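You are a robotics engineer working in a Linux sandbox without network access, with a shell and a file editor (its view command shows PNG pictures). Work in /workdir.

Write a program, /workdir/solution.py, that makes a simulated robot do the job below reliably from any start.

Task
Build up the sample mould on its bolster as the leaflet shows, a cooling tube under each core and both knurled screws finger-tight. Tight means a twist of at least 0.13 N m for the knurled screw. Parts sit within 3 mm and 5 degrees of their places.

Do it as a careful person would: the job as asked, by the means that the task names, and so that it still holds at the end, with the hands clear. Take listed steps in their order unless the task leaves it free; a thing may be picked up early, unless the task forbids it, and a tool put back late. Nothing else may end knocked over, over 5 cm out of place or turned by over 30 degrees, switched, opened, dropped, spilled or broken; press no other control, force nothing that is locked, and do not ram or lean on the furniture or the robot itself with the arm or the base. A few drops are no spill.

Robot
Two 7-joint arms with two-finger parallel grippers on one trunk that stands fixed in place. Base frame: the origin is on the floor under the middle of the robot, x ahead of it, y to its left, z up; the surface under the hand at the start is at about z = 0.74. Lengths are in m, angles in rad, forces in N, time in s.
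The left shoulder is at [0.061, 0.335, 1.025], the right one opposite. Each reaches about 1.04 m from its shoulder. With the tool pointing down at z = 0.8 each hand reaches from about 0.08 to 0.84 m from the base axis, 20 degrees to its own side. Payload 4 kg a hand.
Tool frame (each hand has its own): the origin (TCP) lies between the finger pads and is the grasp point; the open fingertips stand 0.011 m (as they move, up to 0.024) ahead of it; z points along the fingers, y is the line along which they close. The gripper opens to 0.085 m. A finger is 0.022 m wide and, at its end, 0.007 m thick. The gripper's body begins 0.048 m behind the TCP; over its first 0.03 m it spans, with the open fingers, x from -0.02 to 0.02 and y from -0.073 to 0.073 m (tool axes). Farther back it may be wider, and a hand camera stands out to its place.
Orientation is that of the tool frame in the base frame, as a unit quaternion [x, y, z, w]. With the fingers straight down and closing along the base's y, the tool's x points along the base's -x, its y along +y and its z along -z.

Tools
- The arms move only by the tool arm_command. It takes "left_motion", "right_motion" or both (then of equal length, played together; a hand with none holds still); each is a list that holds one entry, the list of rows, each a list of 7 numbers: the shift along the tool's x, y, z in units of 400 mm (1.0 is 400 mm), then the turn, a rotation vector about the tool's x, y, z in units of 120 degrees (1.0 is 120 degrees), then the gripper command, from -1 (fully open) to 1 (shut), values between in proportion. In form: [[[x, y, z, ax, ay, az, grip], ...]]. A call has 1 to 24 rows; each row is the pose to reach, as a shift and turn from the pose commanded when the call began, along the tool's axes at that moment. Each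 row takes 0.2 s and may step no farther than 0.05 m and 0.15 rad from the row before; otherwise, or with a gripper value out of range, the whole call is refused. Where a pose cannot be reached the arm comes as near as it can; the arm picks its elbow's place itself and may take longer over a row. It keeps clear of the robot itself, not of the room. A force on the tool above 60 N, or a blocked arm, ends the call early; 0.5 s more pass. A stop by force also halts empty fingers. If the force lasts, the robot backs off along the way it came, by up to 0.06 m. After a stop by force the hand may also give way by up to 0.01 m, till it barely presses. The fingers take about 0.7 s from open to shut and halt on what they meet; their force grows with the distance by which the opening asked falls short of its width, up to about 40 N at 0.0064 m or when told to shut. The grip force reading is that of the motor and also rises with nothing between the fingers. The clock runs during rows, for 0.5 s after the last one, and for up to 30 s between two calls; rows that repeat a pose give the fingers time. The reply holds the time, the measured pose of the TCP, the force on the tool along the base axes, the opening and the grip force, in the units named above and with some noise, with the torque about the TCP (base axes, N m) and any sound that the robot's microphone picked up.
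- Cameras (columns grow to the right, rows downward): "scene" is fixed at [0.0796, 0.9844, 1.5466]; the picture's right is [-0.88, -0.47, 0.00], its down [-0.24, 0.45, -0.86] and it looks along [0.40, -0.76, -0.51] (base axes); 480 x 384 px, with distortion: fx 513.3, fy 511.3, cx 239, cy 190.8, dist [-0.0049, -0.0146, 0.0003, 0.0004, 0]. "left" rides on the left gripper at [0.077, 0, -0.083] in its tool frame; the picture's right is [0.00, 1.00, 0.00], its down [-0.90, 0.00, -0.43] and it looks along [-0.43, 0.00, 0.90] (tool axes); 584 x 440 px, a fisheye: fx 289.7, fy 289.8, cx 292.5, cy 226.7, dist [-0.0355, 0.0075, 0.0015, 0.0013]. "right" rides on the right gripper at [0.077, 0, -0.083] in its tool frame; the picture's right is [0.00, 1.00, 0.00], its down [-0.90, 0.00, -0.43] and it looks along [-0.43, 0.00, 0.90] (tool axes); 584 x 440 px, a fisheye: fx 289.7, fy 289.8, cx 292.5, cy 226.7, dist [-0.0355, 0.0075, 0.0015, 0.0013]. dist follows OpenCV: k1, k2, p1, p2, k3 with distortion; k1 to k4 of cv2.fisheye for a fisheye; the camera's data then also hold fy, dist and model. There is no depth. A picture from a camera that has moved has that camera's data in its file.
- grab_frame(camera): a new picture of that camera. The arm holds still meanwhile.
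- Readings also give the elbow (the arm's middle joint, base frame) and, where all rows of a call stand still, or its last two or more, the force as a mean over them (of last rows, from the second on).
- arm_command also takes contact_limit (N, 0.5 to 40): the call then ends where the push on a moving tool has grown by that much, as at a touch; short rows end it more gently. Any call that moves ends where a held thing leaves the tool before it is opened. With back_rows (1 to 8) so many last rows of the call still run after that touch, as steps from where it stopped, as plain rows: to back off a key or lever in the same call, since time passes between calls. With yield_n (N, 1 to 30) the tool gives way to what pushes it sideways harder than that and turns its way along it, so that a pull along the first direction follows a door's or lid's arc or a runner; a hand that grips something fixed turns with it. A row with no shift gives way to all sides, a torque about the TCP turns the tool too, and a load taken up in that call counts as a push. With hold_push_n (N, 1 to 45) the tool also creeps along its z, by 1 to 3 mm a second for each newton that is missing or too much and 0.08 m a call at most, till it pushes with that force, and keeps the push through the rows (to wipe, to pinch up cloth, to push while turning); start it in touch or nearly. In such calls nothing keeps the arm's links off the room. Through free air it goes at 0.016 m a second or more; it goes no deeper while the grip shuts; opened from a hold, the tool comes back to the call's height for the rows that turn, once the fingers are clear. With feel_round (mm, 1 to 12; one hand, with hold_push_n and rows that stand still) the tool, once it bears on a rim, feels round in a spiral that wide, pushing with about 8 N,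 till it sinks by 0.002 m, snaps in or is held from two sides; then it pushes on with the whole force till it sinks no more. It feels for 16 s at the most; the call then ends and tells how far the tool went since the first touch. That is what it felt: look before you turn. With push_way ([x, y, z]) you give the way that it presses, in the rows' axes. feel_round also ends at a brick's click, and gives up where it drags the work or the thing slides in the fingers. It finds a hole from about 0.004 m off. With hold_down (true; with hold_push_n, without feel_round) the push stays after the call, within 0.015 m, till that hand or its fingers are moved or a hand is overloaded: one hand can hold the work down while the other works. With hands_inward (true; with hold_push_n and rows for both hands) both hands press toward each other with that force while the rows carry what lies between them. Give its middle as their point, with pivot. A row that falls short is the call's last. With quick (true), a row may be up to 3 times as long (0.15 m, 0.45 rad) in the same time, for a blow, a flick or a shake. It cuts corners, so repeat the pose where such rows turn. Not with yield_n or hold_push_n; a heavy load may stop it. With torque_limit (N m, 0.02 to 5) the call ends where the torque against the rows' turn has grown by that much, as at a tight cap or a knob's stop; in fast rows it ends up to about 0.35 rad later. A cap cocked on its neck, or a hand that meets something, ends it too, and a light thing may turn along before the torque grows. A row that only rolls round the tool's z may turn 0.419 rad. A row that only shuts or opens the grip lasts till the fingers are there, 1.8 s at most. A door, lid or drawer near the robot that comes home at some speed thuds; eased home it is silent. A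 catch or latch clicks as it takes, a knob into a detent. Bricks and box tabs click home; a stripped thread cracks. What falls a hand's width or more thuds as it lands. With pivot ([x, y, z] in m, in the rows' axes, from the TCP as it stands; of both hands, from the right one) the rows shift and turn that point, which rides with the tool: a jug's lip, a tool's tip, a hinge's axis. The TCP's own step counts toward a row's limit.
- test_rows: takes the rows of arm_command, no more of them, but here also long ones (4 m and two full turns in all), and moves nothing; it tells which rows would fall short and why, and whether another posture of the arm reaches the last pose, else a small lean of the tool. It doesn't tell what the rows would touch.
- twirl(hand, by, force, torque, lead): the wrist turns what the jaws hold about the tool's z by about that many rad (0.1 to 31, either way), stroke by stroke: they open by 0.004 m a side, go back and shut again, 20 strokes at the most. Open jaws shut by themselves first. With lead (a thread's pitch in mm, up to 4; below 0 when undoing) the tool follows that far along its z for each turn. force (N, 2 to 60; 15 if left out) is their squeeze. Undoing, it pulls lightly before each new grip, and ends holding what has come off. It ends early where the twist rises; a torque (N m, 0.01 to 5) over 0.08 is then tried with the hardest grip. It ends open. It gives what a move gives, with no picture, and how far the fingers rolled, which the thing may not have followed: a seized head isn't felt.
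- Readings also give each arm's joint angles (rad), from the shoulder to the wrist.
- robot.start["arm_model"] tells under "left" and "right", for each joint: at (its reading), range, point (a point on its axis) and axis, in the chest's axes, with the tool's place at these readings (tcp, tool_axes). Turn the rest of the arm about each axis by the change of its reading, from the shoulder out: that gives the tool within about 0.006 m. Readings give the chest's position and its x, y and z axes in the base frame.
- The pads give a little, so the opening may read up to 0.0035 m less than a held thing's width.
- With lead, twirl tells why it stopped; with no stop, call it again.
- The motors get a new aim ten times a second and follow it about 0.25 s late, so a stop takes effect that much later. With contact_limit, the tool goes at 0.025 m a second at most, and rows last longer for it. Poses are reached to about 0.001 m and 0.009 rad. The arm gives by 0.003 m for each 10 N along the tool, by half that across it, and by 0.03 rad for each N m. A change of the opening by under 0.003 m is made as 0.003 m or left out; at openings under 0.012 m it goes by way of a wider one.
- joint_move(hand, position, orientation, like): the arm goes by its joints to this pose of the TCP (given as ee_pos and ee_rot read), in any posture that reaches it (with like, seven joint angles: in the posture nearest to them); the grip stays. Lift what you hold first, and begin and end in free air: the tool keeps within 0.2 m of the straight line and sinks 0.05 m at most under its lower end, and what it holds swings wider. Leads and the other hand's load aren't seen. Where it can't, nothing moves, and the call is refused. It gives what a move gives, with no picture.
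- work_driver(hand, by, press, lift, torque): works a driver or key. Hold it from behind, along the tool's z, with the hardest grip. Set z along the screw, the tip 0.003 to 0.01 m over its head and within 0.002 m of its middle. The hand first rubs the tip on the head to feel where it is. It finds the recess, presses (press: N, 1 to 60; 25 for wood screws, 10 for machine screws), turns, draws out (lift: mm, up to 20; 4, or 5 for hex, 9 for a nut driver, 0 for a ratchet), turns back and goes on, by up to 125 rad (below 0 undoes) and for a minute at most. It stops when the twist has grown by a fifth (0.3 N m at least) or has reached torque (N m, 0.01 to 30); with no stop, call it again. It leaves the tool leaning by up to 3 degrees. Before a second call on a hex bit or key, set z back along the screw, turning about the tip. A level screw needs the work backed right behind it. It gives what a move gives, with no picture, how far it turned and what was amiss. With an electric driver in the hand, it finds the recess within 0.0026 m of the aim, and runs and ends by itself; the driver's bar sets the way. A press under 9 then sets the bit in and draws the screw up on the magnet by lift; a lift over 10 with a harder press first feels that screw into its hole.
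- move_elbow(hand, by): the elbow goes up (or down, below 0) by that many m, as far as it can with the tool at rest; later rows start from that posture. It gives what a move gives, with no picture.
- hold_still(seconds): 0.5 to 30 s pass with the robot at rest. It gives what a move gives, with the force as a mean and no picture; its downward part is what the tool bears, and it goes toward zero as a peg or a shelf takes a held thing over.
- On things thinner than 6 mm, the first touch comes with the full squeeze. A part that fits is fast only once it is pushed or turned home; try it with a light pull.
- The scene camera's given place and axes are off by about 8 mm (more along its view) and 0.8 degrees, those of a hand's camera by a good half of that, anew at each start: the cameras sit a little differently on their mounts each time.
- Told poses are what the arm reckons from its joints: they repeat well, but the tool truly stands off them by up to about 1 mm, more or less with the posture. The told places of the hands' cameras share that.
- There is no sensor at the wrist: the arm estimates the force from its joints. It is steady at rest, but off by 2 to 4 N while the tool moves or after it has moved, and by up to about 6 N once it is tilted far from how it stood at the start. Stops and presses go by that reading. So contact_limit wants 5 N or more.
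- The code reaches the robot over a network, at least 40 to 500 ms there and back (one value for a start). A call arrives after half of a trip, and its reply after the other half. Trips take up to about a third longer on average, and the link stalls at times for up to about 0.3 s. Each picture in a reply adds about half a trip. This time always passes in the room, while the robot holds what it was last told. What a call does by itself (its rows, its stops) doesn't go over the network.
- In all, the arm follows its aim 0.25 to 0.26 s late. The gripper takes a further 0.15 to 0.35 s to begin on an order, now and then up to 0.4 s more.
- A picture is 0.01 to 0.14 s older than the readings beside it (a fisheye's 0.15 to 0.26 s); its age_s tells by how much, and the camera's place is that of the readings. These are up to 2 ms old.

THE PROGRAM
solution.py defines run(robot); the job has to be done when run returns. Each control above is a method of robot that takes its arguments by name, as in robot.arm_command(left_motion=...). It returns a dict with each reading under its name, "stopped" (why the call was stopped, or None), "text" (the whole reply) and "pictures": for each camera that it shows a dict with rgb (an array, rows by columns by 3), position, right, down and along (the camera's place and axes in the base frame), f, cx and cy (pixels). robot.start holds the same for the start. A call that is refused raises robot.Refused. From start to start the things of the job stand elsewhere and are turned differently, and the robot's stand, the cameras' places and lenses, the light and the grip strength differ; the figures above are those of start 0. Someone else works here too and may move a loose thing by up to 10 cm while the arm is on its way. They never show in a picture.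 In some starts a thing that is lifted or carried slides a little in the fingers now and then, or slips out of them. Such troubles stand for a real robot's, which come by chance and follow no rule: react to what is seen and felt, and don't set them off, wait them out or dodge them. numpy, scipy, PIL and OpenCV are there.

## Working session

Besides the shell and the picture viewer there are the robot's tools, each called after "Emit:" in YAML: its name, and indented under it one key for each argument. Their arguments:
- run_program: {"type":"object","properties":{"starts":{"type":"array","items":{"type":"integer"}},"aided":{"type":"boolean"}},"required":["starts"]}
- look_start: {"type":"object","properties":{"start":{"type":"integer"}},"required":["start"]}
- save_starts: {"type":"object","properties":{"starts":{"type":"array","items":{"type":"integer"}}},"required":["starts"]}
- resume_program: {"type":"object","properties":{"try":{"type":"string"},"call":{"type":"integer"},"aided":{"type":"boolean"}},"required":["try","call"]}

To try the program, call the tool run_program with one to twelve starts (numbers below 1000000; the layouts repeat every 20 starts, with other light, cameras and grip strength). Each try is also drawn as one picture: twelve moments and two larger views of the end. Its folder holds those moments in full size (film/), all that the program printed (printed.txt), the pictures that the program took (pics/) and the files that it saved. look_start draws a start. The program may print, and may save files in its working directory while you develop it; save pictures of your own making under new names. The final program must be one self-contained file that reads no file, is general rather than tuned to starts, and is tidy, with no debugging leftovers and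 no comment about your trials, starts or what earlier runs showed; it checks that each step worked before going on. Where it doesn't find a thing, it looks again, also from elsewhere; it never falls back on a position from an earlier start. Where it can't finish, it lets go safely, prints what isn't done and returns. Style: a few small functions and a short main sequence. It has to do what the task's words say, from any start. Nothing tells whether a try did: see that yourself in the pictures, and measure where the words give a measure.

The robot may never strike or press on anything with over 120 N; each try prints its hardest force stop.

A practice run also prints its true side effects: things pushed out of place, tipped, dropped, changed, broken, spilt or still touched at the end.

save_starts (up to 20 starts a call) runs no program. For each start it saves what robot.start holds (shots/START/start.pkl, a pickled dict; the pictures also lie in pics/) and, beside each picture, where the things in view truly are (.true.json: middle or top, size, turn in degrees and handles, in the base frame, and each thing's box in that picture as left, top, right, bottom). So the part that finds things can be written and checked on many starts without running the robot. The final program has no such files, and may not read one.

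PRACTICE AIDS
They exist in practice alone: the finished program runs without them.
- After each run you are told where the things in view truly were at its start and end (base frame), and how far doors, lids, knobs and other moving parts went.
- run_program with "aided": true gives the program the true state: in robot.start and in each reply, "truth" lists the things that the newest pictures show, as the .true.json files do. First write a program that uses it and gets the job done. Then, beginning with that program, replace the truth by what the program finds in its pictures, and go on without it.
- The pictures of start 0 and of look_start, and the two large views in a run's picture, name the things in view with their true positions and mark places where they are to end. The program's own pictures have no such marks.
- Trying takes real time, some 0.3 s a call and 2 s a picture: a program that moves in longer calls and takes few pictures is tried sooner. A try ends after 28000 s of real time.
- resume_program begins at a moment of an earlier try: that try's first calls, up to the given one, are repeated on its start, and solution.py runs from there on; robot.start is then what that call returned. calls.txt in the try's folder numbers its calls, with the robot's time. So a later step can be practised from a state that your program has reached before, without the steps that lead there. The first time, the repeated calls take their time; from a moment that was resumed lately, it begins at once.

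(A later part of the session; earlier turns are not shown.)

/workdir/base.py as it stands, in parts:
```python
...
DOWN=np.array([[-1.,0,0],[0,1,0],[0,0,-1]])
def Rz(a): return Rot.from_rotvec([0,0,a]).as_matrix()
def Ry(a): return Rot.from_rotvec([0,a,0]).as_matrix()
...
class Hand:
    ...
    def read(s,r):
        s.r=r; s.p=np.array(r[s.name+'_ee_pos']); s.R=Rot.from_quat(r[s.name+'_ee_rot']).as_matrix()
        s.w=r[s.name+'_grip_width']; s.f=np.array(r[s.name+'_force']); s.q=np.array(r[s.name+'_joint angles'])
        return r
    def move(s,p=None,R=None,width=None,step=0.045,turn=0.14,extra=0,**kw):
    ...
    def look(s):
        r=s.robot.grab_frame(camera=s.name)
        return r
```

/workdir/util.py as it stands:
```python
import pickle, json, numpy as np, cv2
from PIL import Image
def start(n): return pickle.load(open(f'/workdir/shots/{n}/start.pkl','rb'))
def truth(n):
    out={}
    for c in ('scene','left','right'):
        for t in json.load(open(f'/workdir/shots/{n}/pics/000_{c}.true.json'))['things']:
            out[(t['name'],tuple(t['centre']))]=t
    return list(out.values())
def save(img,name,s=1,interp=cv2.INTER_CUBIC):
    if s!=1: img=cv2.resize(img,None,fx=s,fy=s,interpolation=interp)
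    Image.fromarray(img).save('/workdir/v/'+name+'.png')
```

View /workdir/v/a.png

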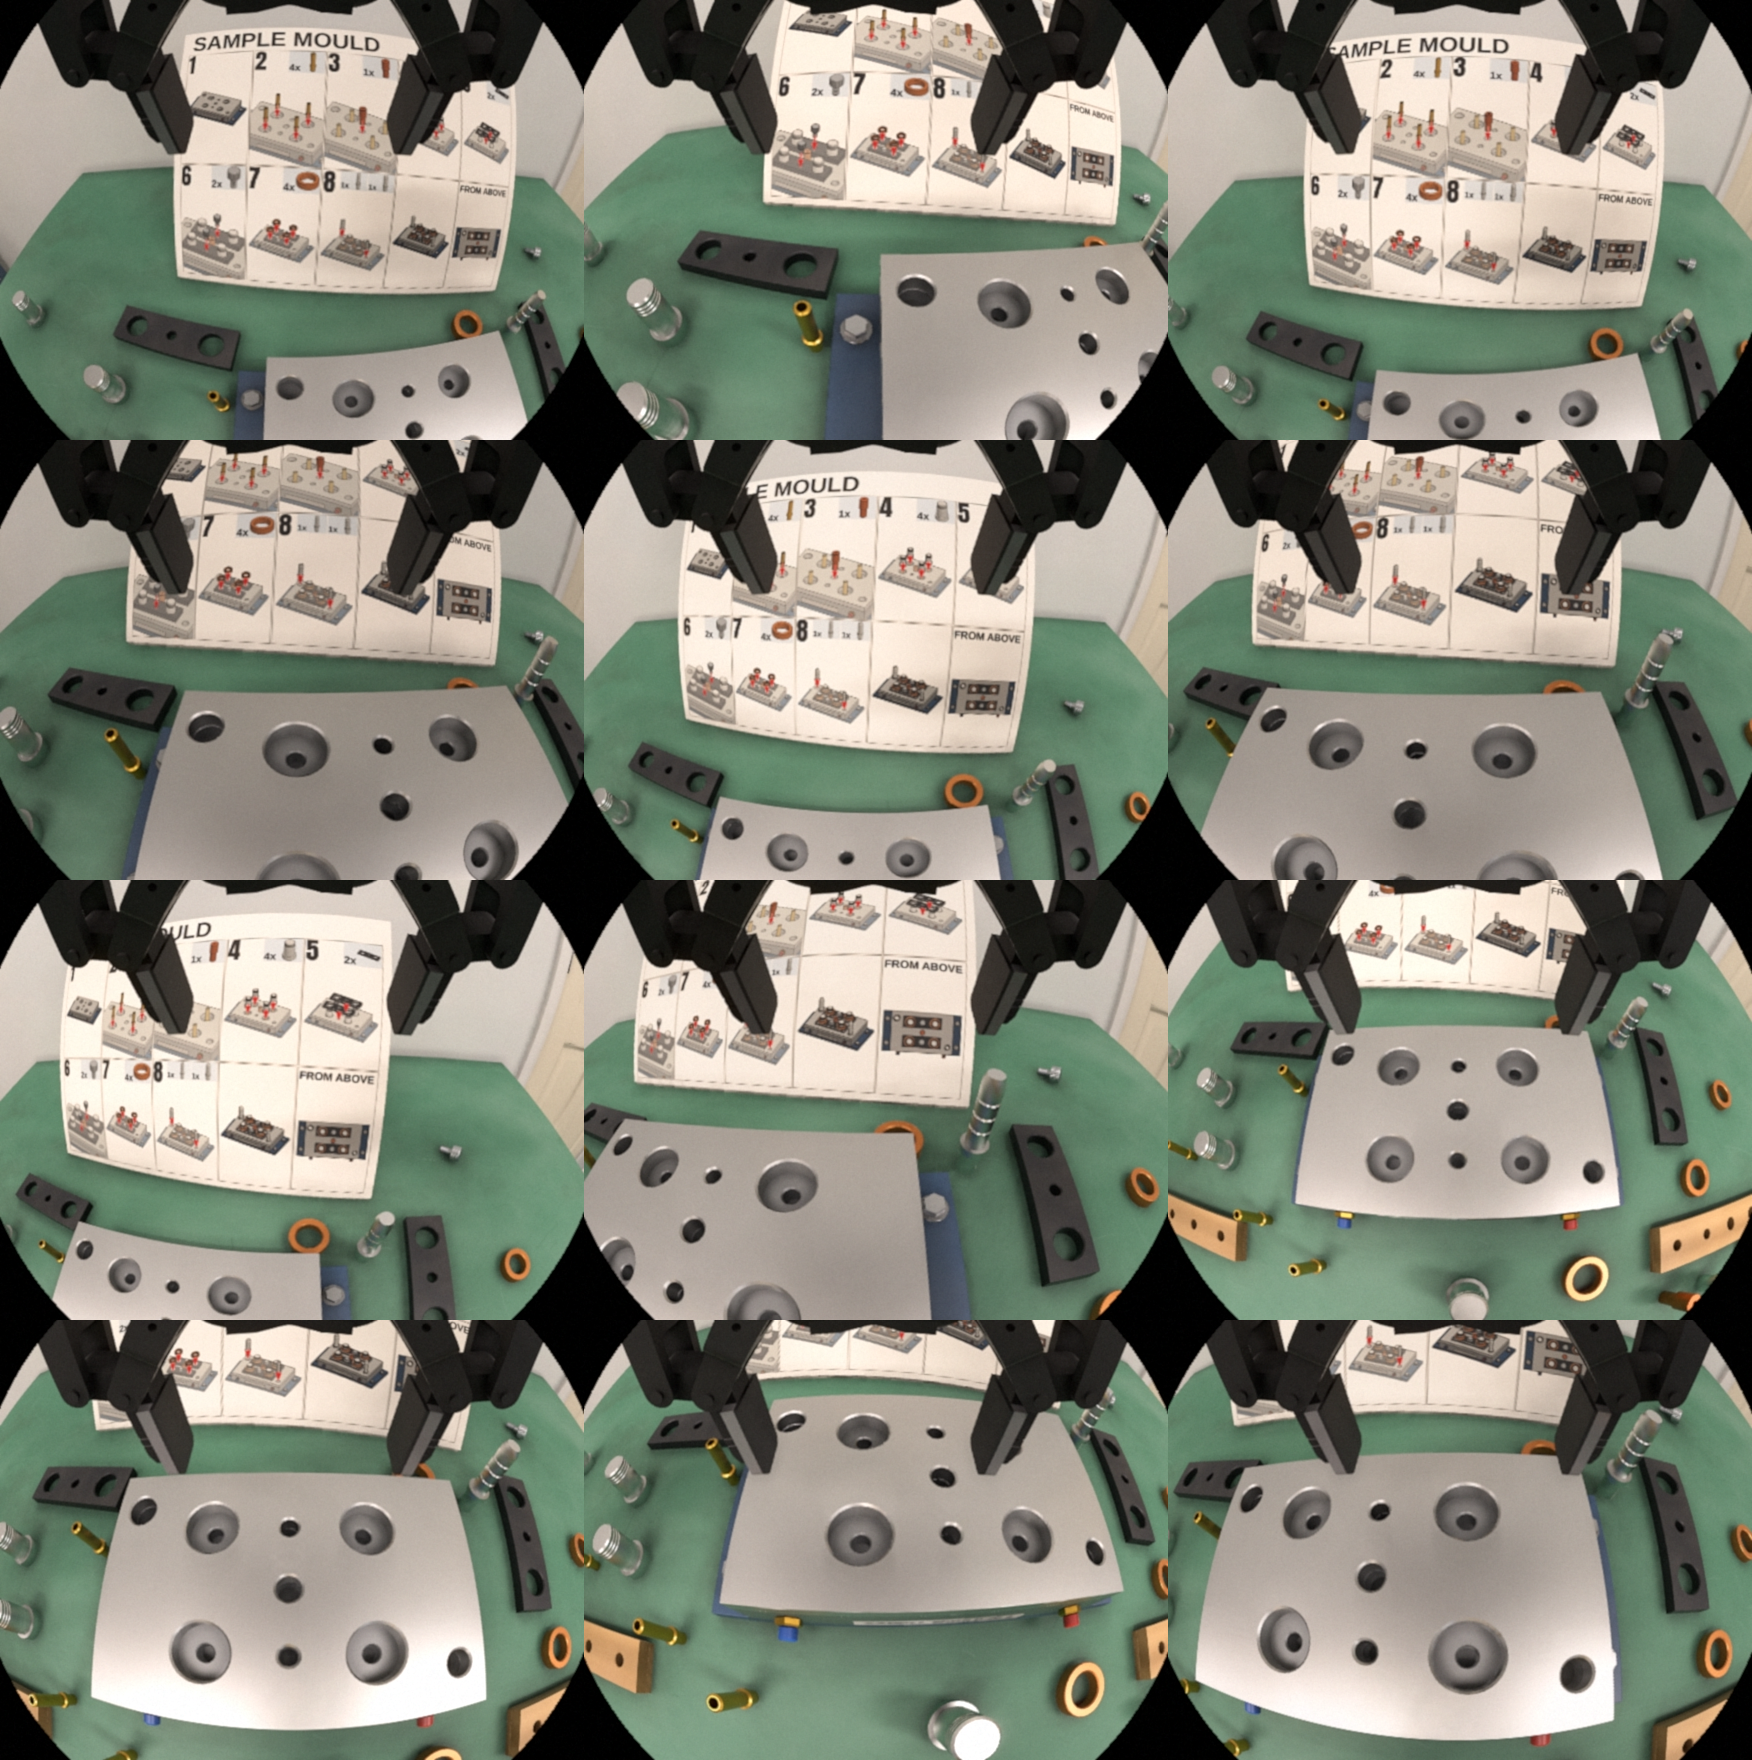

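```bash
cd /workdir; python3 -c "
from util import *
from collections import Counter
S=pickle.load(open('runs/002_start0/shots.pkl','rb')) 
for s in S: print(dict(Counter(t['name'] for t in s['truth'])))
print({k:v for k,v in S[-1]['pictures']['right'].items() if k!='rgb'})
names=Counter()
for n in range(20):
    T=truth(n); names.update(t['name'] for t in T)
    P=np.array([t['centre'] for t in T]); print(n,len(T),P.min(0),P.max(0),set(t['tilt'] for t in T))
    c=start(n)['pictures']
    print('   ',[(c[k]['f'],c[k]['fy'],c[k]['cx'],c[k]['cy'],list(c[k]['dist'].round(4)),c[k]['rgb'].shape) for k in ('left','right')].__repr__().replace('np.float64',''))
print(names)
"; ls runs runs/*/ pics
```

```text
{'brass cooling tube': 4, 'mould core': 4, 'bronze stripper ring': 4, 'keeper bar': 2, 'copper sprue puller': 1, 'thick guide pillar': 1}
{'brass cooling tube': 4, 'mould core': 4, 'bronze stripper ring': 4, 'keeper bar': 2, 'copper sprue puller': 1, 'thick guide pillar': 1}
{'brass cooling tube': 4, 'mould core': 4, 'bronze stripper ring': 4, 'keeper bar': 2, 'copper sprue puller': 1, 'thick guide pillar': 1}
{'brass cooling tube': 4, 'mould core': 4, 'bronze stripper ring': 4, 'keeper bar': 2, 'copper sprue puller': 1, 'thick guide pillar': 1}
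{'brass cooling tube': 4, 'mould core': 4, 'bronze stripper ring': 4, 'keeper bar': 2, 'copper sprue puller': 1, 'thick guide pillar': 1}
{'brass cooling tube': 4, 'mould core': 4, 'bronze stripper ring': 4, 'keeper bar': 2, 'copper sprue puller': 1, 'thick guide pillar': 1}
{'brass cooling tube': 4, 'mould core': 4, 'bronze stripper ring': 4, 'keeper bar': 2, 'copper sprue puller': 1, 'thick guide pillar': 1}
{'brass cooling tube': 4, 'mould core': 4, 'bronze stripper ring': 4, 'keeper bar': 2, 'copper sprue puller': 1, 'thick guide pillar': 1}
{'brass cooling tube': 4, 'mould core': 4, 'bronze stripper ring': 4, 'keeper bar': 2, 'copper sprue puller': 1, 'thick guide pillar': 1}
{'brass cooling tube': 4, 'mould core': 4, 'bronze stripper ring': 4, 'keeper bar': 2, 'copper sprue puller': 1, 'thick guide pillar': 1}
{'brass cooling tube': 4, 'mould core': 4, 'bronze stripper ring': 4, 'keeper bar': 2, 'copper sprue puller': 1, 'thick guide pillar': 1}
{'brass cooling tube': 4, 'mould core': 4, 'bronze stripper ring': 4, 'keeper bar': 2, 'copper sprue puller': 1, 'thick guide pillar': 1}
{'position': array([ 0.5824, -0.1603,  0.9235]), 'right': array([-5.0e-04,  1.0e+00,  1.8e-03]), 'down': array([ 9.030e-01, -3.000e-04,  4.296e-01]), 'along': array([ 0.4296,  0.0019, -0.903 ]), 'f': 289.7, 'cx': 292.5, 'cy': 226.7, 'fy': 289.8, 'dist': array([-0.0355,  0.0075,  0.0015,  0.0013]), 'model': 'fisheye', 'age_s': 0.185}
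0 16 [ 0.437 -0.462  0.746] [0.729 0.326 0.784] {0}
    [(289.7, 289.8, 292.5, 226.7, [(-0.0355), (0.0075), (0.0015), (0.0013)], (440, 584, 3)), (289.7, 289.8, 292.5, 226.7, [(-0.0355), (0.0075), (0.0015), (0.0013)], (440, 584, 3))]
1 16 [ 0.378 -0.494  0.746] [0.803 0.41  0.784] {0}
    [(289.7, 289.8, 292.5, 226.7, [(-0.0355), (0.0075), (0.0015), (0.0013)], (440, 584, 3)), (289.7, 289.8, 292.5, 226.7, [(-0.0355), (0.0075), (0.0015), (0.0013)], (440, 584, 3))]
2 16 [ 0.367 -0.594  0.746] [0.768 0.341 0.784] {0}
    [(289.7, 289.8, 292.5, 226.7, [(-0.0355), (0.0075), (0.0015), (0.0013)], (440, 584, 3)), (289.7, 289.8, 292.5, 226.7, [(-0.0355), (0.0075), (0.0015), (0.0013)], (440, 584, 3))]
3 16 [ 0.434 -0.588  0.746] [0.784 0.379 0.784] {0}
    [(289.7, 289.8, 292.5, 226.7, [(-0.0355), (0.0075), (0.0015), (0.0013)], (440, 584, 3)), (289.7, 289.8, 292.5, 226.7, [(-0.0355), (0.0075), (0.0015), (0.0013)], (440, 584, 3))]
4 16 [ 0.335 -0.529  0.746] [0.741 0.275 0.784] {0}
    [(289.7, 289.8, 292.5, 226.7, [(-0.0355), (0.0075), (0.0015), (0.0013)], (440, 584, 3)), (289.7, 289.8, 292.5, 226.7, [(-0.0355), (0.0075), (0.0015), (0.0013)], (440, 584, 3))]
5 16 [ 0.279 -0.457  0.746] [0.557 0.482 0.784] {0}
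    [(289.7, 289.8, 292.5, 226.7, [(-0.0355), (0.0075), (0.0015), (0.0013)], (440, 584, 3)), (289.7, 289.8, 292.5, 226.7, [(-0.0355), (0.0075), (0.0015), (0.0013)], (440, 584, 3))]
6 16 [ 0.331 -0.481  0.746] [0.712 0.465 0.784] {0}
    [(289.7, 289.8, 292.5, 226.7, [(-0.0355), (0.0075), (0.0015), (0.0013)], (440, 584, 3)), (289.7, 289.8, 292.5, 226.7, [(-0.0355), (0.0075), (0.0015), (0.0013)], (440, 584, 3))]
7 16 [ 0.379 -0.596  0.746] [0.749 0.406 0.784] {0}
    [(289.7, 289.8, 292.5, 226.7, [(-0.0355), (0.0075), (0.0015), (0.0013)], (440, 584, 3)), (289.7, 289.8, 292.5, 226.7, [(-0.0355), (0.0075), (0.0015), (0.0013)], (440, 584, 3))]
8 16 [ 0.381 -0.441  0.746] [0.781 0.507 0.784] {0}
    [(289.7, 289.8, 292.5, 226.7, [(-0.0355), (0.0075), (0.0015), (0.0013)], (440, 584, 3)), (289.7, 289.8, 292.5, 226.7, [(-0.0355), (0.0075), (0.0015), (0.0013)], (440, 584, 3))]
9 16 [ 0.381 -0.613  0.746] [0.714 0.384 0.784] {0}
    [(289.7, 289.8, 292.5, 226.7, [(-0.0355), (0.0075), (0.0015), (0.0013)], (440, 584, 3)), (289.7, 289.8, 292.5, 226.7, [(-0.0355), (0.0075), (0.0015), (0.0013)], (440, 584, 3))]
10 16 [ 0.309 -0.366  0.746] [0.708 0.384 0.784] {0}
    [(289.7, 289.8, 292.5, 226.7, [(-0.0355), (0.0075), (0.0015), (0.0013)], (440, 584, 3)), (289.7, 289.8, 292.5, 226.7, [(-0.0355), (0.0075), (0.0015), (0.0013)], (440, 584, 3))]
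11 16 [ 0.448 -0.541  0.746] [0.802 0.4   0.784] {0}
    [(289.7, 289.8, 292.5, 226.7, [(-0.0355), (0.0075), (0.0015), (0.0013)], (440, 584, 3)), (289.7, 289.8, 292.5, 226.7, [(-0.0355), (0.0075), (0.0015), (0.0013)], (440, 584, 3))]
12 16 [ 0.464 -0.429  0.746] [0.859 0.363 0.784] {0}
    [(289.7, 289.8, 292.5, 226.7, [(-0.0355), (0.0075), (0.0015), (0.0013)], (440, 584, 3)), (289.7, 289.8, 292.5, 226.7, [(-0.0355), (0.0075), (0.0015), (0.0013)], (440, 584, 3))]
13 16 [ 0.317 -0.352  0.746] [0.725 0.463 0.784] {0}
    [(289.7, 289.8, 292.5, 226.7, [(-0.0355), (0.0075), (0.0015), (0.0013)], (440, 584, 3)), (289.7, 289.8, 292.5, 226.7, [(-0.0355), (0.0075), (0.0015), (0.0013)], (440, 584, 3))]
14 16 [ 0.283 -0.492  0.746] [0.68  0.392 0.784] {0}
    [(289.7, 289.8, 292.5, 226.7, [(-0.0355), (0.0075), (0.0015), (0.0013)], (440, 584, 3)), (289.7, 289.8, 292.5, 226.7, [(-0.0355), (0.0075), (0.0015), (0.0013)], (440, 584, 3))]
15 16 [ 0.386 -0.555  0.746] [0.693 0.348 0.784] {0}
    [(289.7, 289.8, 292.5, 226.7, [(-0.0355), (0.0075), (0.0015), (0.0013)], (440, 584, 3)), (289.7, 289.8, 292.5, 226.7, [(-0.0355), (0.0075), (0.0015), (0.0013)], (440, 584, 3))]
16 16 [ 0.28  -0.465  0.746] [0.662 0.287 0.784] {0, 93}
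    [(289.7, 289.8, 292.5, 226.7, [(-0.0355), (0.0075), (0.0015), (0.0013)], (440, 584, 3)), (289.7, 289.8, 292.5, 226.7, [(-0.0355), (0.0075), (0.0015), (0.0013)], (440, 584, 3))]
17 16 [ 0.419 -0.397  0.746] [0.784 0.556 0.784] {0}
    [(289.7, 289.8, 292.5, 226.7, [(-0.0355), (0.0075), (0.0015), (0.0013)], (440, 584, 3)), (289.7, 289.8, 292.5, 226.7, [(-0.0355), (0.0075), (0.0015), (0.0013)], (440, 584, 3))]
18 16 [ 0.329 -0.54   0.746] [0.6   0.419 0.784] {0}
    [(289.7, 289.8, 292.5, 226.7, [(-0.0355), (0.0075), (0.0015), (0.0013)], (440, 584, 3)), (289.7, 289.8, 292.5, 226.7, [(-0.0355), (0.0075), (0.0015), (0.0013)], (440, 584, 3))]
19 16 [ 0.384 -0.37   0.746] [0.704 0.53  0.784] {0}
    [(289.7, 289.8, 292.5, 226.7, [(-0.0355), (0.0075), (0.0015), (0.0013)], (440, 584, 3)), (289.7, 289.8, 292.5, 226.7, [(-0.0355), (0.0075), (0.0015), (0.0013)], (440, 584, 3))]
Counter({'brass cooling tube': 80, 'mould core': 80, 'bronze stripper ring': 80, 'keeper bar': 40, 'copper sprue puller': 20, 'thick guide pillar': 20})
pics:

runs:
002_start0

runs/002_start0/:
calls.txt
film
film.png
pics
printed.txt
shots.pkl
solution.py
```

View /workdir/runs/002_start0/film.png

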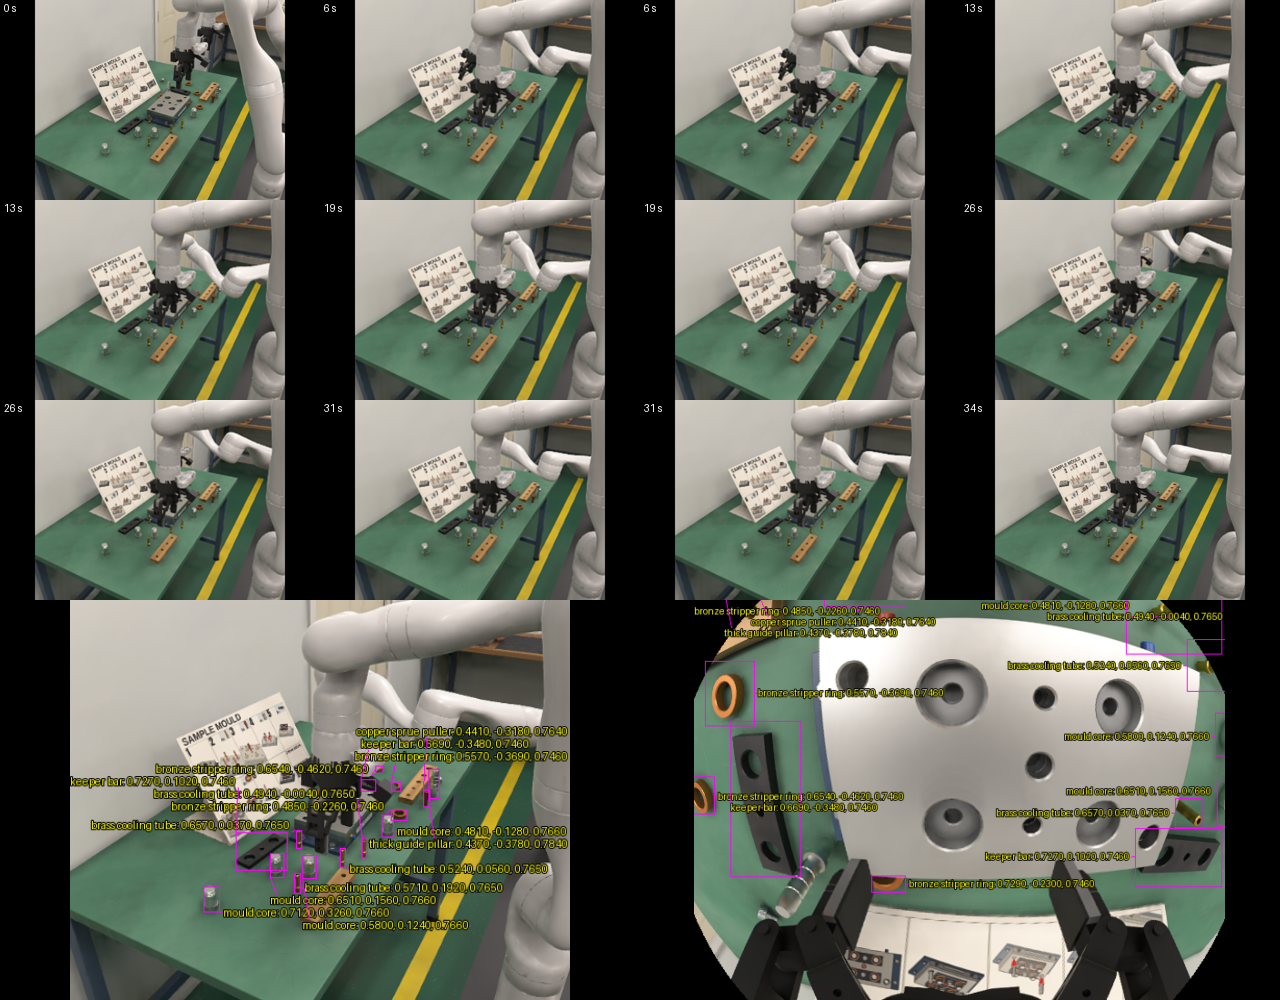

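```bash
cd /workdir; python3 -c "
from util import *
print([t for t in truth(16) if t['tilt']])
rows=[]
for n in range(8,20):
    s=start(n)
    r=np.hstack([s['pictures']['left']['rgb'][::-1,::-1][40:400],s['pictures']['right']['rgb'][::-1,::-1][60:420]]).copy()
    cv2.putText(r,str(n),(5,30),0,1,(255,0,0),2); rows.append(r)
save(np.vstack(rows[:4]),'a');save(np.vstack(rows[4:8]),'b');save(np.vstack(rows[8:]),'c')
"
```

```text
[{'name': 'brass cooling tube', 'centre': [0.446, 0.23, 0.746], 'size': [0.013, 0.013, 0.05], 'yaw': -76.0, 'tilt': 93, 'foot_top_z': [0.737, 0.755], 'box': [539, 140, 549, 168]}]
```

View /workdir/v/a.png

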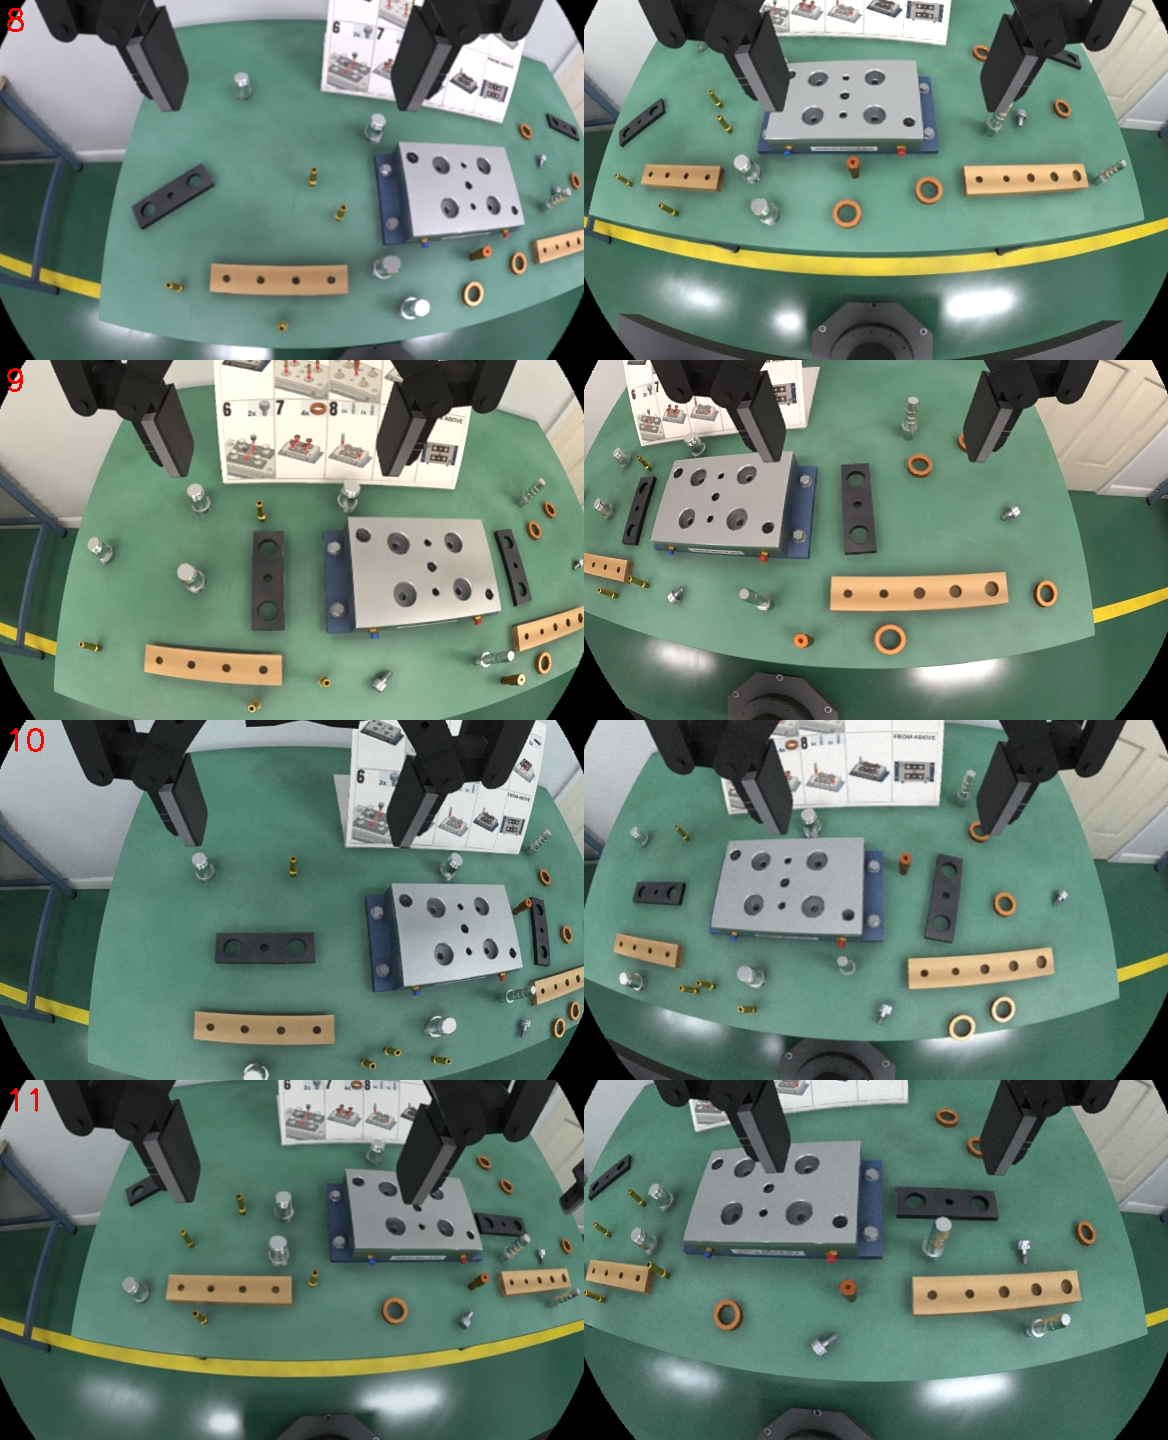

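View /workdir/v/b.png

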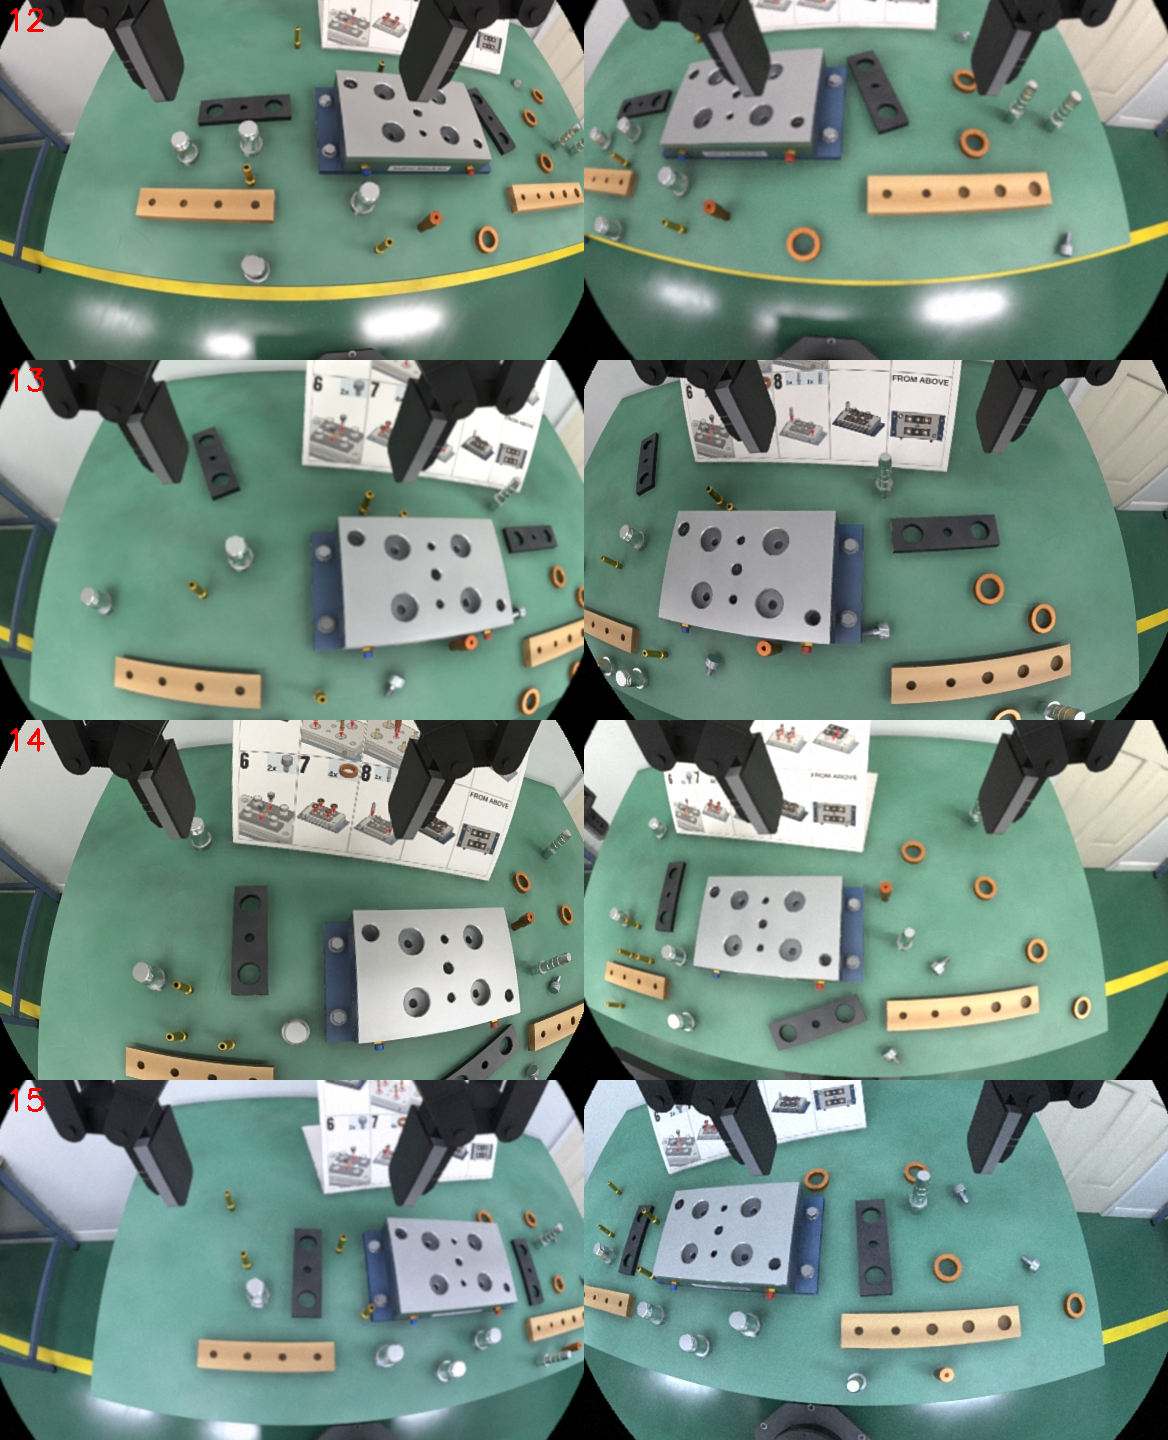

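View /workdir/v/c.png

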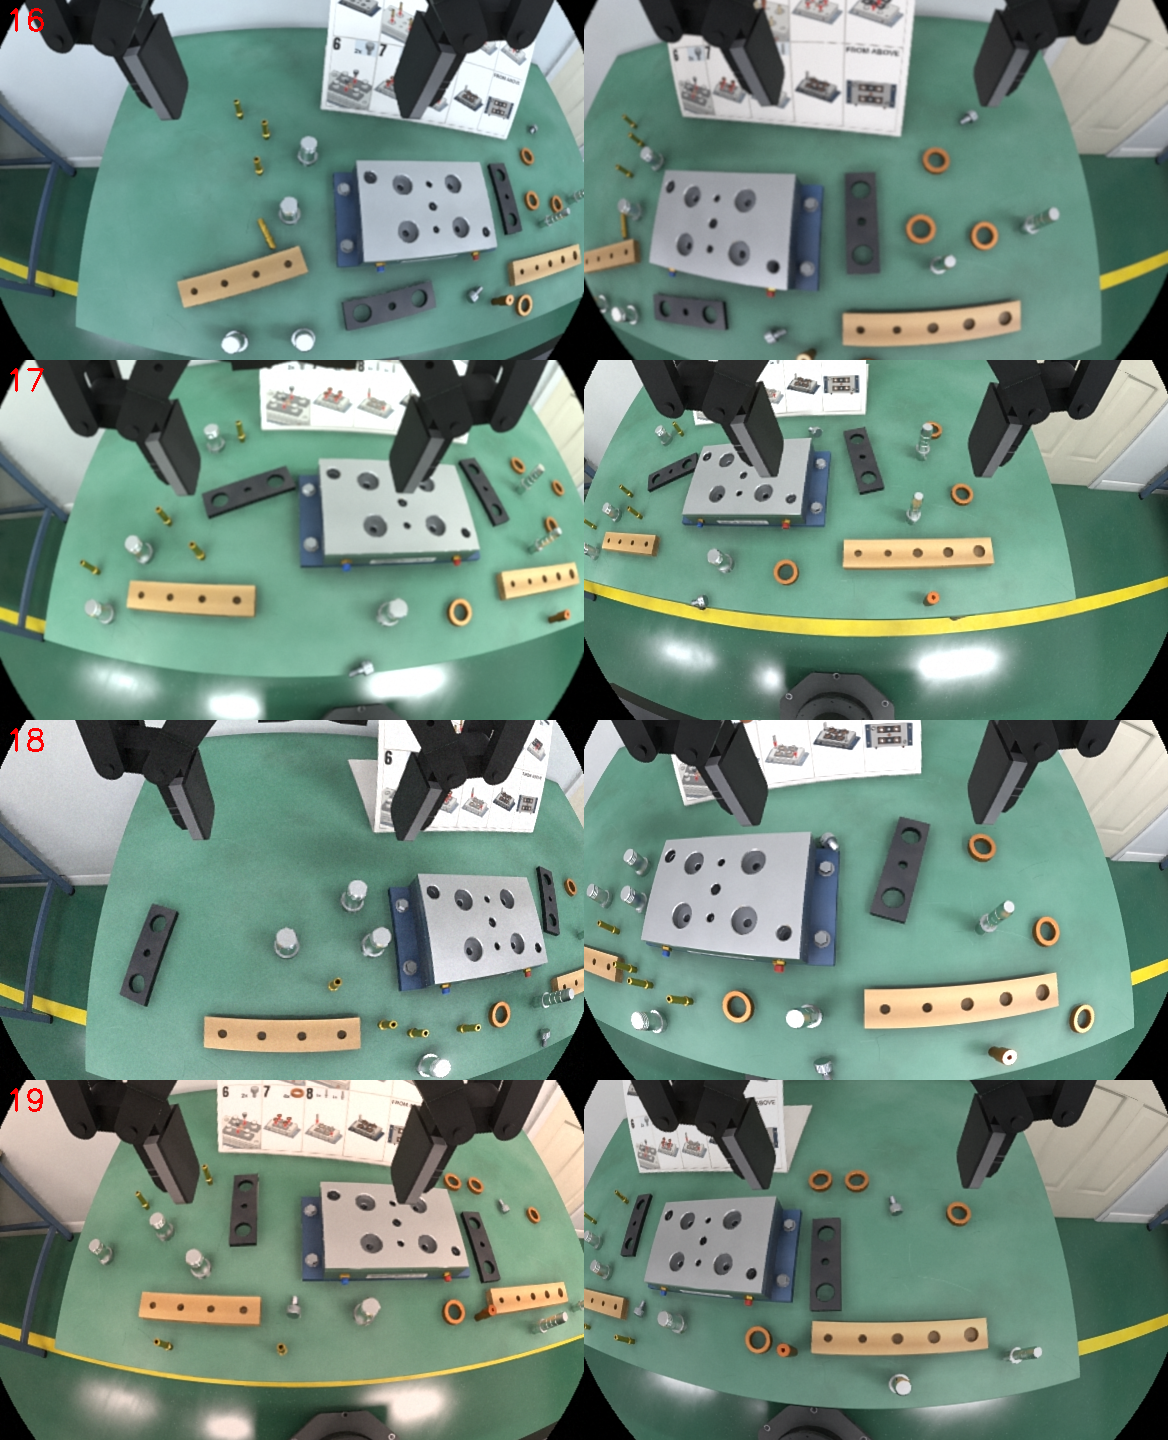

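```bash
cd /workdir; cat > e2.py <<'E'
def run(robot):
    L=Hand(robot,'left'); R=Hand(robot,'right')
    L.move([0.42,0.38,1.05],DOWN)
    shots=[]
    def snap(h,tag):
        robot.hold_still(seconds=0.5)
        r=h.read(robot.hold_still(seconds=0.5))
        pic=h.look()['pictures'][h.name]
        shots.append(dict(tag=tag,hand=h.name,pic=pic,p=h.p,R=h.R,q=h.q,w=h.w)); print(tag,h.p,h.q)
    B=np.array([0.63,-0.12,0])
    for yaw in (0,-45,-90,-135,-180,-225):
        for z,tilt in ((0.92,0),(0.86,0)):
            Q=Rz(np.radians(yaw))@DOWN
            R.move(B+[0,0,z]+Q[:,0]*(-0.02),Q); snap(R,'bolster')
    for yaw in (-180,-90):
        for ax,t in ((Ry,0.35),(Ry,-0.3),(Rx,0.35),(Rx,-0.35)):
            Q=Rz(np.radians(yaw))@ax(t)@DOWN
            R.move(B+[0,0,0.80]-Q[:,2]*0.09,Q); snap(R,'bolster')
    R.move([0.55,-0.4,0.98],Rz(-1.57)@DOWN)
    def side(h,tag,P,yaw,a=0.7,d=0.085,zc=0.82):
        Q=Rz(yaw)@Ry(-a)@DOWN
        c=np.array([P[0]-d*np.cos(yaw),P[1]-d*np.sin(yaw),zc])
        t=c-Q@[0.077,0,-0.083]
        h.move(t+[0,0,0.1],Q); r=h.move(t,Q,contact_limit=10); print(r['stopped']); snap(h,tag); h.move(t+[0,0,0.12],Q)
    side(R,'ring',[0.654,-0.462],-0.8,zc=0.81)
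    side(R,'screw',[0.775,-0.44],-0.2,zc=0.80,d=0.07)
    side(R,'thin',[0.73,-0.285],0.0,zc=0.86,d=0.08)
    R.move([0.5,-0.4,0.98],Rz(-1.57)@DOWN)
    side(R,'thick',[0.437,-0.378],-0.3,zc=0.85,d=0.08)
    side(R,'puller',[0.441,-0.318],0.0,zc=0.85,d=0.08)
    R.move([0.45,-0.4,1.05],DOWN)
    side(L,'core',[0.712,0.326],0.3,zc=0.82,d=0.075)
    side(L,'tube',[0.571,0.192],0.5,zc=0.83,d=0.07)
    for yaw in (0,45,90,135,180):
        Q=Rz(np.radians(yaw))@DOWN
        L.move([0.6,0.0,1.0],Q)
        for z in (0.92,0.87):
            L.move(B+[-0.04,0.05,z]+Q[:,0]*(-0.02),Q); snap(L,'bolster')
    pickle.dump(shots,open('shots.pkl','wb'))
E
cat base.py e2.py > solution.py
```

```text
(no output)
```

Emit:
run_program:
  starts: [0]
  aided: true

```text
start 0: the program ran to its end; ended at 273 s after 171 calls; force stops 0; side effects: none; picture: runs/003_start0/film.png
truly, at the start (base frame, m): brass cooling tube middle [0.571, 0.192, 0.765], turned 74.0 degrees; mould core middle [0.651, 0.156, 0.766], turned 110.0 degrees; bronze stripper ring middle [0.654, -0.462, 0.746], turned 179.0 degrees; brass cooling tube middle [0.524, 0.056, 0.765], turned 148.0 degrees; mould core middle [0.481, -0.128, 0.766], turned 72.0 degrees; bronze stripper ring middle [0.485, -0.226, 0.746], turned -172.0 degrees; brass cooling tube middle [0.657, 0.037, 0.765], turned -143.0 degrees; mould core middle [0.712, 0.326, 0.766], turned -85.0 degrees; bronze stripper ring middle [0.557, -0.369, 0.746], turned 2.0 degrees; brass cooling tube middle [0.494, -0.004, 0.765], turned 128.0 degrees; mould core middle [0.58, 0.124, 0.766], turned -144.0 degrees; bronze stripper ring middle [0.729, -0.23, 0.746], turned 88.0 degrees; keeper bar middle [0.727, 0.102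, 0.746], turned -97.0 degrees; keeper bar middle [0.669, -0.348, 0.746], turned -6.0 degrees; copper sprue puller middle [0.441, -0.318, 0.764], turned -69.0 degrees; thick guide pillar middle [0.437, -0.378, 0.784], turned -44.0 degrees
truly, at the end (base frame, m): brass cooling tube middle [0.571, 0.192, 0.765], turned 74.0 degrees; mould core middle [0.651, 0.156, 0.766], turned 110.0 degrees; bronze stripper ring middle [0.654, -0.462, 0.746], turned 179.0 degrees; brass cooling tube middle [0.524, 0.056, 0.765], turned 148.0 degrees; mould core middle [0.481, -0.128, 0.766], turned 72.0 degrees; bronze stripper ring middle [0.485, -0.226, 0.746], turned -172.0 degrees; brass cooling tube middle [0.657, 0.037, 0.765], turned -143.0 degrees; mould core middle [0.712, 0.326, 0.766], turned -85.0 degrees; bronze stripper ring middle [0.557, -0.369, 0.746], turned 2.0 degrees; brass cooling tube middle [0.494, -0.004, 0.765], turned 128.0 degrees; mould core middle [0.58, 0.124, 0.766], turned -144.0 degrees; bronze stripper ring middle [0.729, -0.23, 0.746], turned 88.0 degrees; keeper bar middle [0.727, 0.102, 0.746], turned -97.0 degrees; keeper bar middle [0.669, -0.348, 0.746], turned -6.0 degrees; copper sprue puller middle [0.441, -0.318, 0.764], turned -69.0 degrees; thick guide pillar middle [0.437, -0.378, 0.784], turned -44.0 degrees
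  1.361  1.759  1.054 -1.471  1.836 -3.06 ]
bolster [ 0.6463 -0.1213  0.8733] [ 0.815  1.361  1.759  1.054 -1.471  1.836 -3.06 ]
bolster [ 0.6463 -0.1213  0.8733] [ 0.815  1.361  1.759  1.054 -1.471  1.836 -3.06 ]
bolster [ 0.6158 -0.1063  0.9204] [ 0.89   1.143  1.51   1.11  -1.162  1.705 -0.552]
bolster [ 0.6159 -0.1059  0.8604] [ 0.909  1.222  1.475  1.197 -1.215  1.613 -0.508]
bolster [ 0.5994 -0.1197  0.8836] [ 1.192  1.115  1.539  1.681 -1.281  1.18   0.501]
bolster [ 0.6562 -0.1196  0.8868] [ 0.3    1.333  0.283  0.038 -0.375  2.053 -0.318]
bolster [ 0.6309 -0.0891  0.8836] [ 0.668  1.042  0.394  0.759 -0.026  1.531 -0.435]
bolster [ 0.6294 -0.1507  0.8848] [ 0.157  0.78   0.058  1.283 -0.442  1.079  0.098]
bolster [ 0.63   -0.1509  0.8841] [-0.035  0.812 -0.314  1.267 -0.138  1.028  1.463]
bolster [ 0.6304 -0.0933  0.8864] [0.522 0.997 0.01  0.803 0.251 1.501 1.018]
bolster [ 0.5996 -0.1199  0.8842] [ 0.29   0.616 -0.246  1.649  0.52   0.632  0.721]
bolster [ 0.6556 -0.1199  0.8839] [ 0.281  1.295 -0.194  0.157  0.089  1.969  1.23 ]
None
ring [ 0.673  -0.4822  0.7971] [0.255 0.878 0.428 1.775 1.321 0.192 1.016]
None
screw [ 0.8173 -0.4486  0.7867] [-0.218  1.005 -0.138  1.391  1.223  0.131  1.953]
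None
thin [ 0.7628 -0.2857  0.8462] [ 0.014  0.798 -0.112  1.63   1.438  0.119  1.691]
None
thick [ 0.4687 -0.3881  0.8779] [-0.792  0.637 -1.105  2.529  2.107  0.901  0.838]
None
puller [ 0.4748 -0.3181  0.8772] [-0.838  0.991 -1.504  2.531  2.014  1.206  1.213]
None
core [0.748  0.3375 0.8065] [0.204 0.862 0.161 1.67  1.742 0.166 1.012]
None
tube [0.6086 0.2114 0.816 ] [ 0.433  0.757 -0.122  1.916  1.532  0.656  0.768]
bolster [ 0.6101 -0.07    0.9194] [ 0.487  1.119 -0.684  0.511  0.606  1.613  2.337]
bolster [ 0.6098 -0.0701  0.8701] [ 0.459  1.143 -0.677  0.632  0.609  1.485  2.307]
bolster [ 0.6043 -0.0561  0.9197] [ 0.464  1.061 -0.592  0.618  0.504  1.552  1.566]
bolster [ 0.6043 -0.0559  0.8703] [ 0.443  1.082 -0.578  0.744  0.513  1.414  1.522]
bolster [ 0.5895 -0.0498  0.9198] [ 0.482  0.983 -0.443  0.749  0.368  1.466  0.794]
bolster [ 0.5906 -0.0508  0.8695] [ 0.463  1.026 -0.464  0.834  0.405  1.353  0.764]
bolster [ 0.576  -0.0561  0.9205] [ 0.532  0.944 -0.314  0.799  0.253  1.431  0.03 ]
bolster [ 0.5759 -0.0555  0.8696] [ 0.525  0.972 -0.304  0.909  0.264  1.288  0.012]
bolster [ 0.5702 -0.0701  0.9203] [ 0.6    0.944 -0.182  0.775  0.147  1.435 -0.735]
bolster [ 0.57   -0.0701  0.8702] [ 0.597  0.977 -0.178  0.869  0.15   1.309 -0.735]
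```

```bash
ls /workdir/runs
```

```text
002_start0
003_start0
```

```bash
cd /workdir; head -24 runs/003_start0/printed.txt; python3 -c "
from util import *
S=pickle.load(open('runs/003_start0/shots.pkl','rb')) 
im=[s['pic']['rgb'][::-1,::-1] for s in S if s['tag']!='bolster']
im=[cv2.resize(i[40:400,112:472],None,fx=1.6,fy=1.6,interpolation=cv2.INTER_CUBIC) for i in im]; im+=[im[0]*0]*2
save(np.vstack([np.hstack(im[i:i+3]) for i in range(0,9,3)]),'a')
"
```

```text
bolster [ 0.6498 -0.1209  0.9212] [ 0.719  1.011  1.07   0.958 -0.84   1.543 -3.058]
bolster [ 0.6506 -0.1195  0.8592] [ 0.733  1.072  1.033  1.049 -0.869  1.417 -3.019]
bolster [ 0.6479 -0.122   0.8744] [ 0.81   1.36   1.761  1.047 -1.473  1.838 -3.061]
bolster [ 0.6463 -0.1213  0.8733] [ 0.815  1.361  1.759  1.054 -1.471  1.836 -3.06 ]
bolster [ 0.6463 -0.1213  0.8733] [ 0.815  1.361  1.759  1.054 -1.471  1.836 -3.06 ]
bolster [ 0.6463 -0.1213  0.8734] [ 0.815  1.361  1.759  1.054 -1.471  1.836 -3.06 ]
bolster [ 0.6463 -0.1213  0.8733] [ 0.815  1.361  1.759  1.054 -1.471  1.836 -3.06 ]
bolster [ 0.6463 -0.1213  0.8733] [ 0.815  1.361  1.759  1.054 -1.471  1.836 -3.06 ]
bolster [ 0.6463 -0.1213  0.8733] [ 0.815  1.361  1.759  1.054 -1.471  1.836 -3.06 ]
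bolster [ 0.6463 -0.1213  0.8733] [ 0.815  1.361  1.759  1.054 -1.471  1.836 -3.06 ]
bolster [ 0.6158 -0.1063  0.9204] [ 0.89   1.143  1.51   1.11  -1.162  1.705 -0.552]
bolster [ 0.6159 -0.1059  0.8604] [ 0.909  1.222  1.475  1.197 -1.215  1.613 -0.508]
bolster [ 0.5994 -0.1197  0.8836] [ 1.192  1.115  1.539  1.681 -1.281  1.18   0.501]
bolster [ 0.6562 -0.1196  0.8868] [ 0.3    1.333  0.283  0.038 -0.375  2.053 -0.318]
bolster [ 0.6309 -0.0891  0.8836] [ 0.668  1.042  0.394  0.759 -0.026  1.531 -0.435]
bolster [ 0.6294 -0.1507  0.8848] [ 0.157  0.78   0.058  1.283 -0.442  1.079  0.098]
bolster [ 0.63   -0.1509  0.8841] [-0.035  0.812 -0.314  1.267 -0.138  1.028  1.463]
bolster [ 0.6304 -0.0933  0.8864] [0.522 0.997 0.01  0.803 0.251 1.501 1.018]
bolster [ 0.5996 -0.1199  0.8842] [ 0.29   0.616 -0.246  1.649  0.52   0.632  0.721]
bolster [ 0.6556 -0.1199  0.8839] [ 0.281  1.295 -0.194  0.157  0.089  1.969  1.23 ]
None
ring [ 0.673  -0.4822  0.7971] [0.255 0.878 0.428 1.775 1.321 0.192 1.016]
None
screw [ 0.8173 -0.4486  0.7867] [-0.218  1.005 -0.138  1.391  1.223  0.131  1.953]
```

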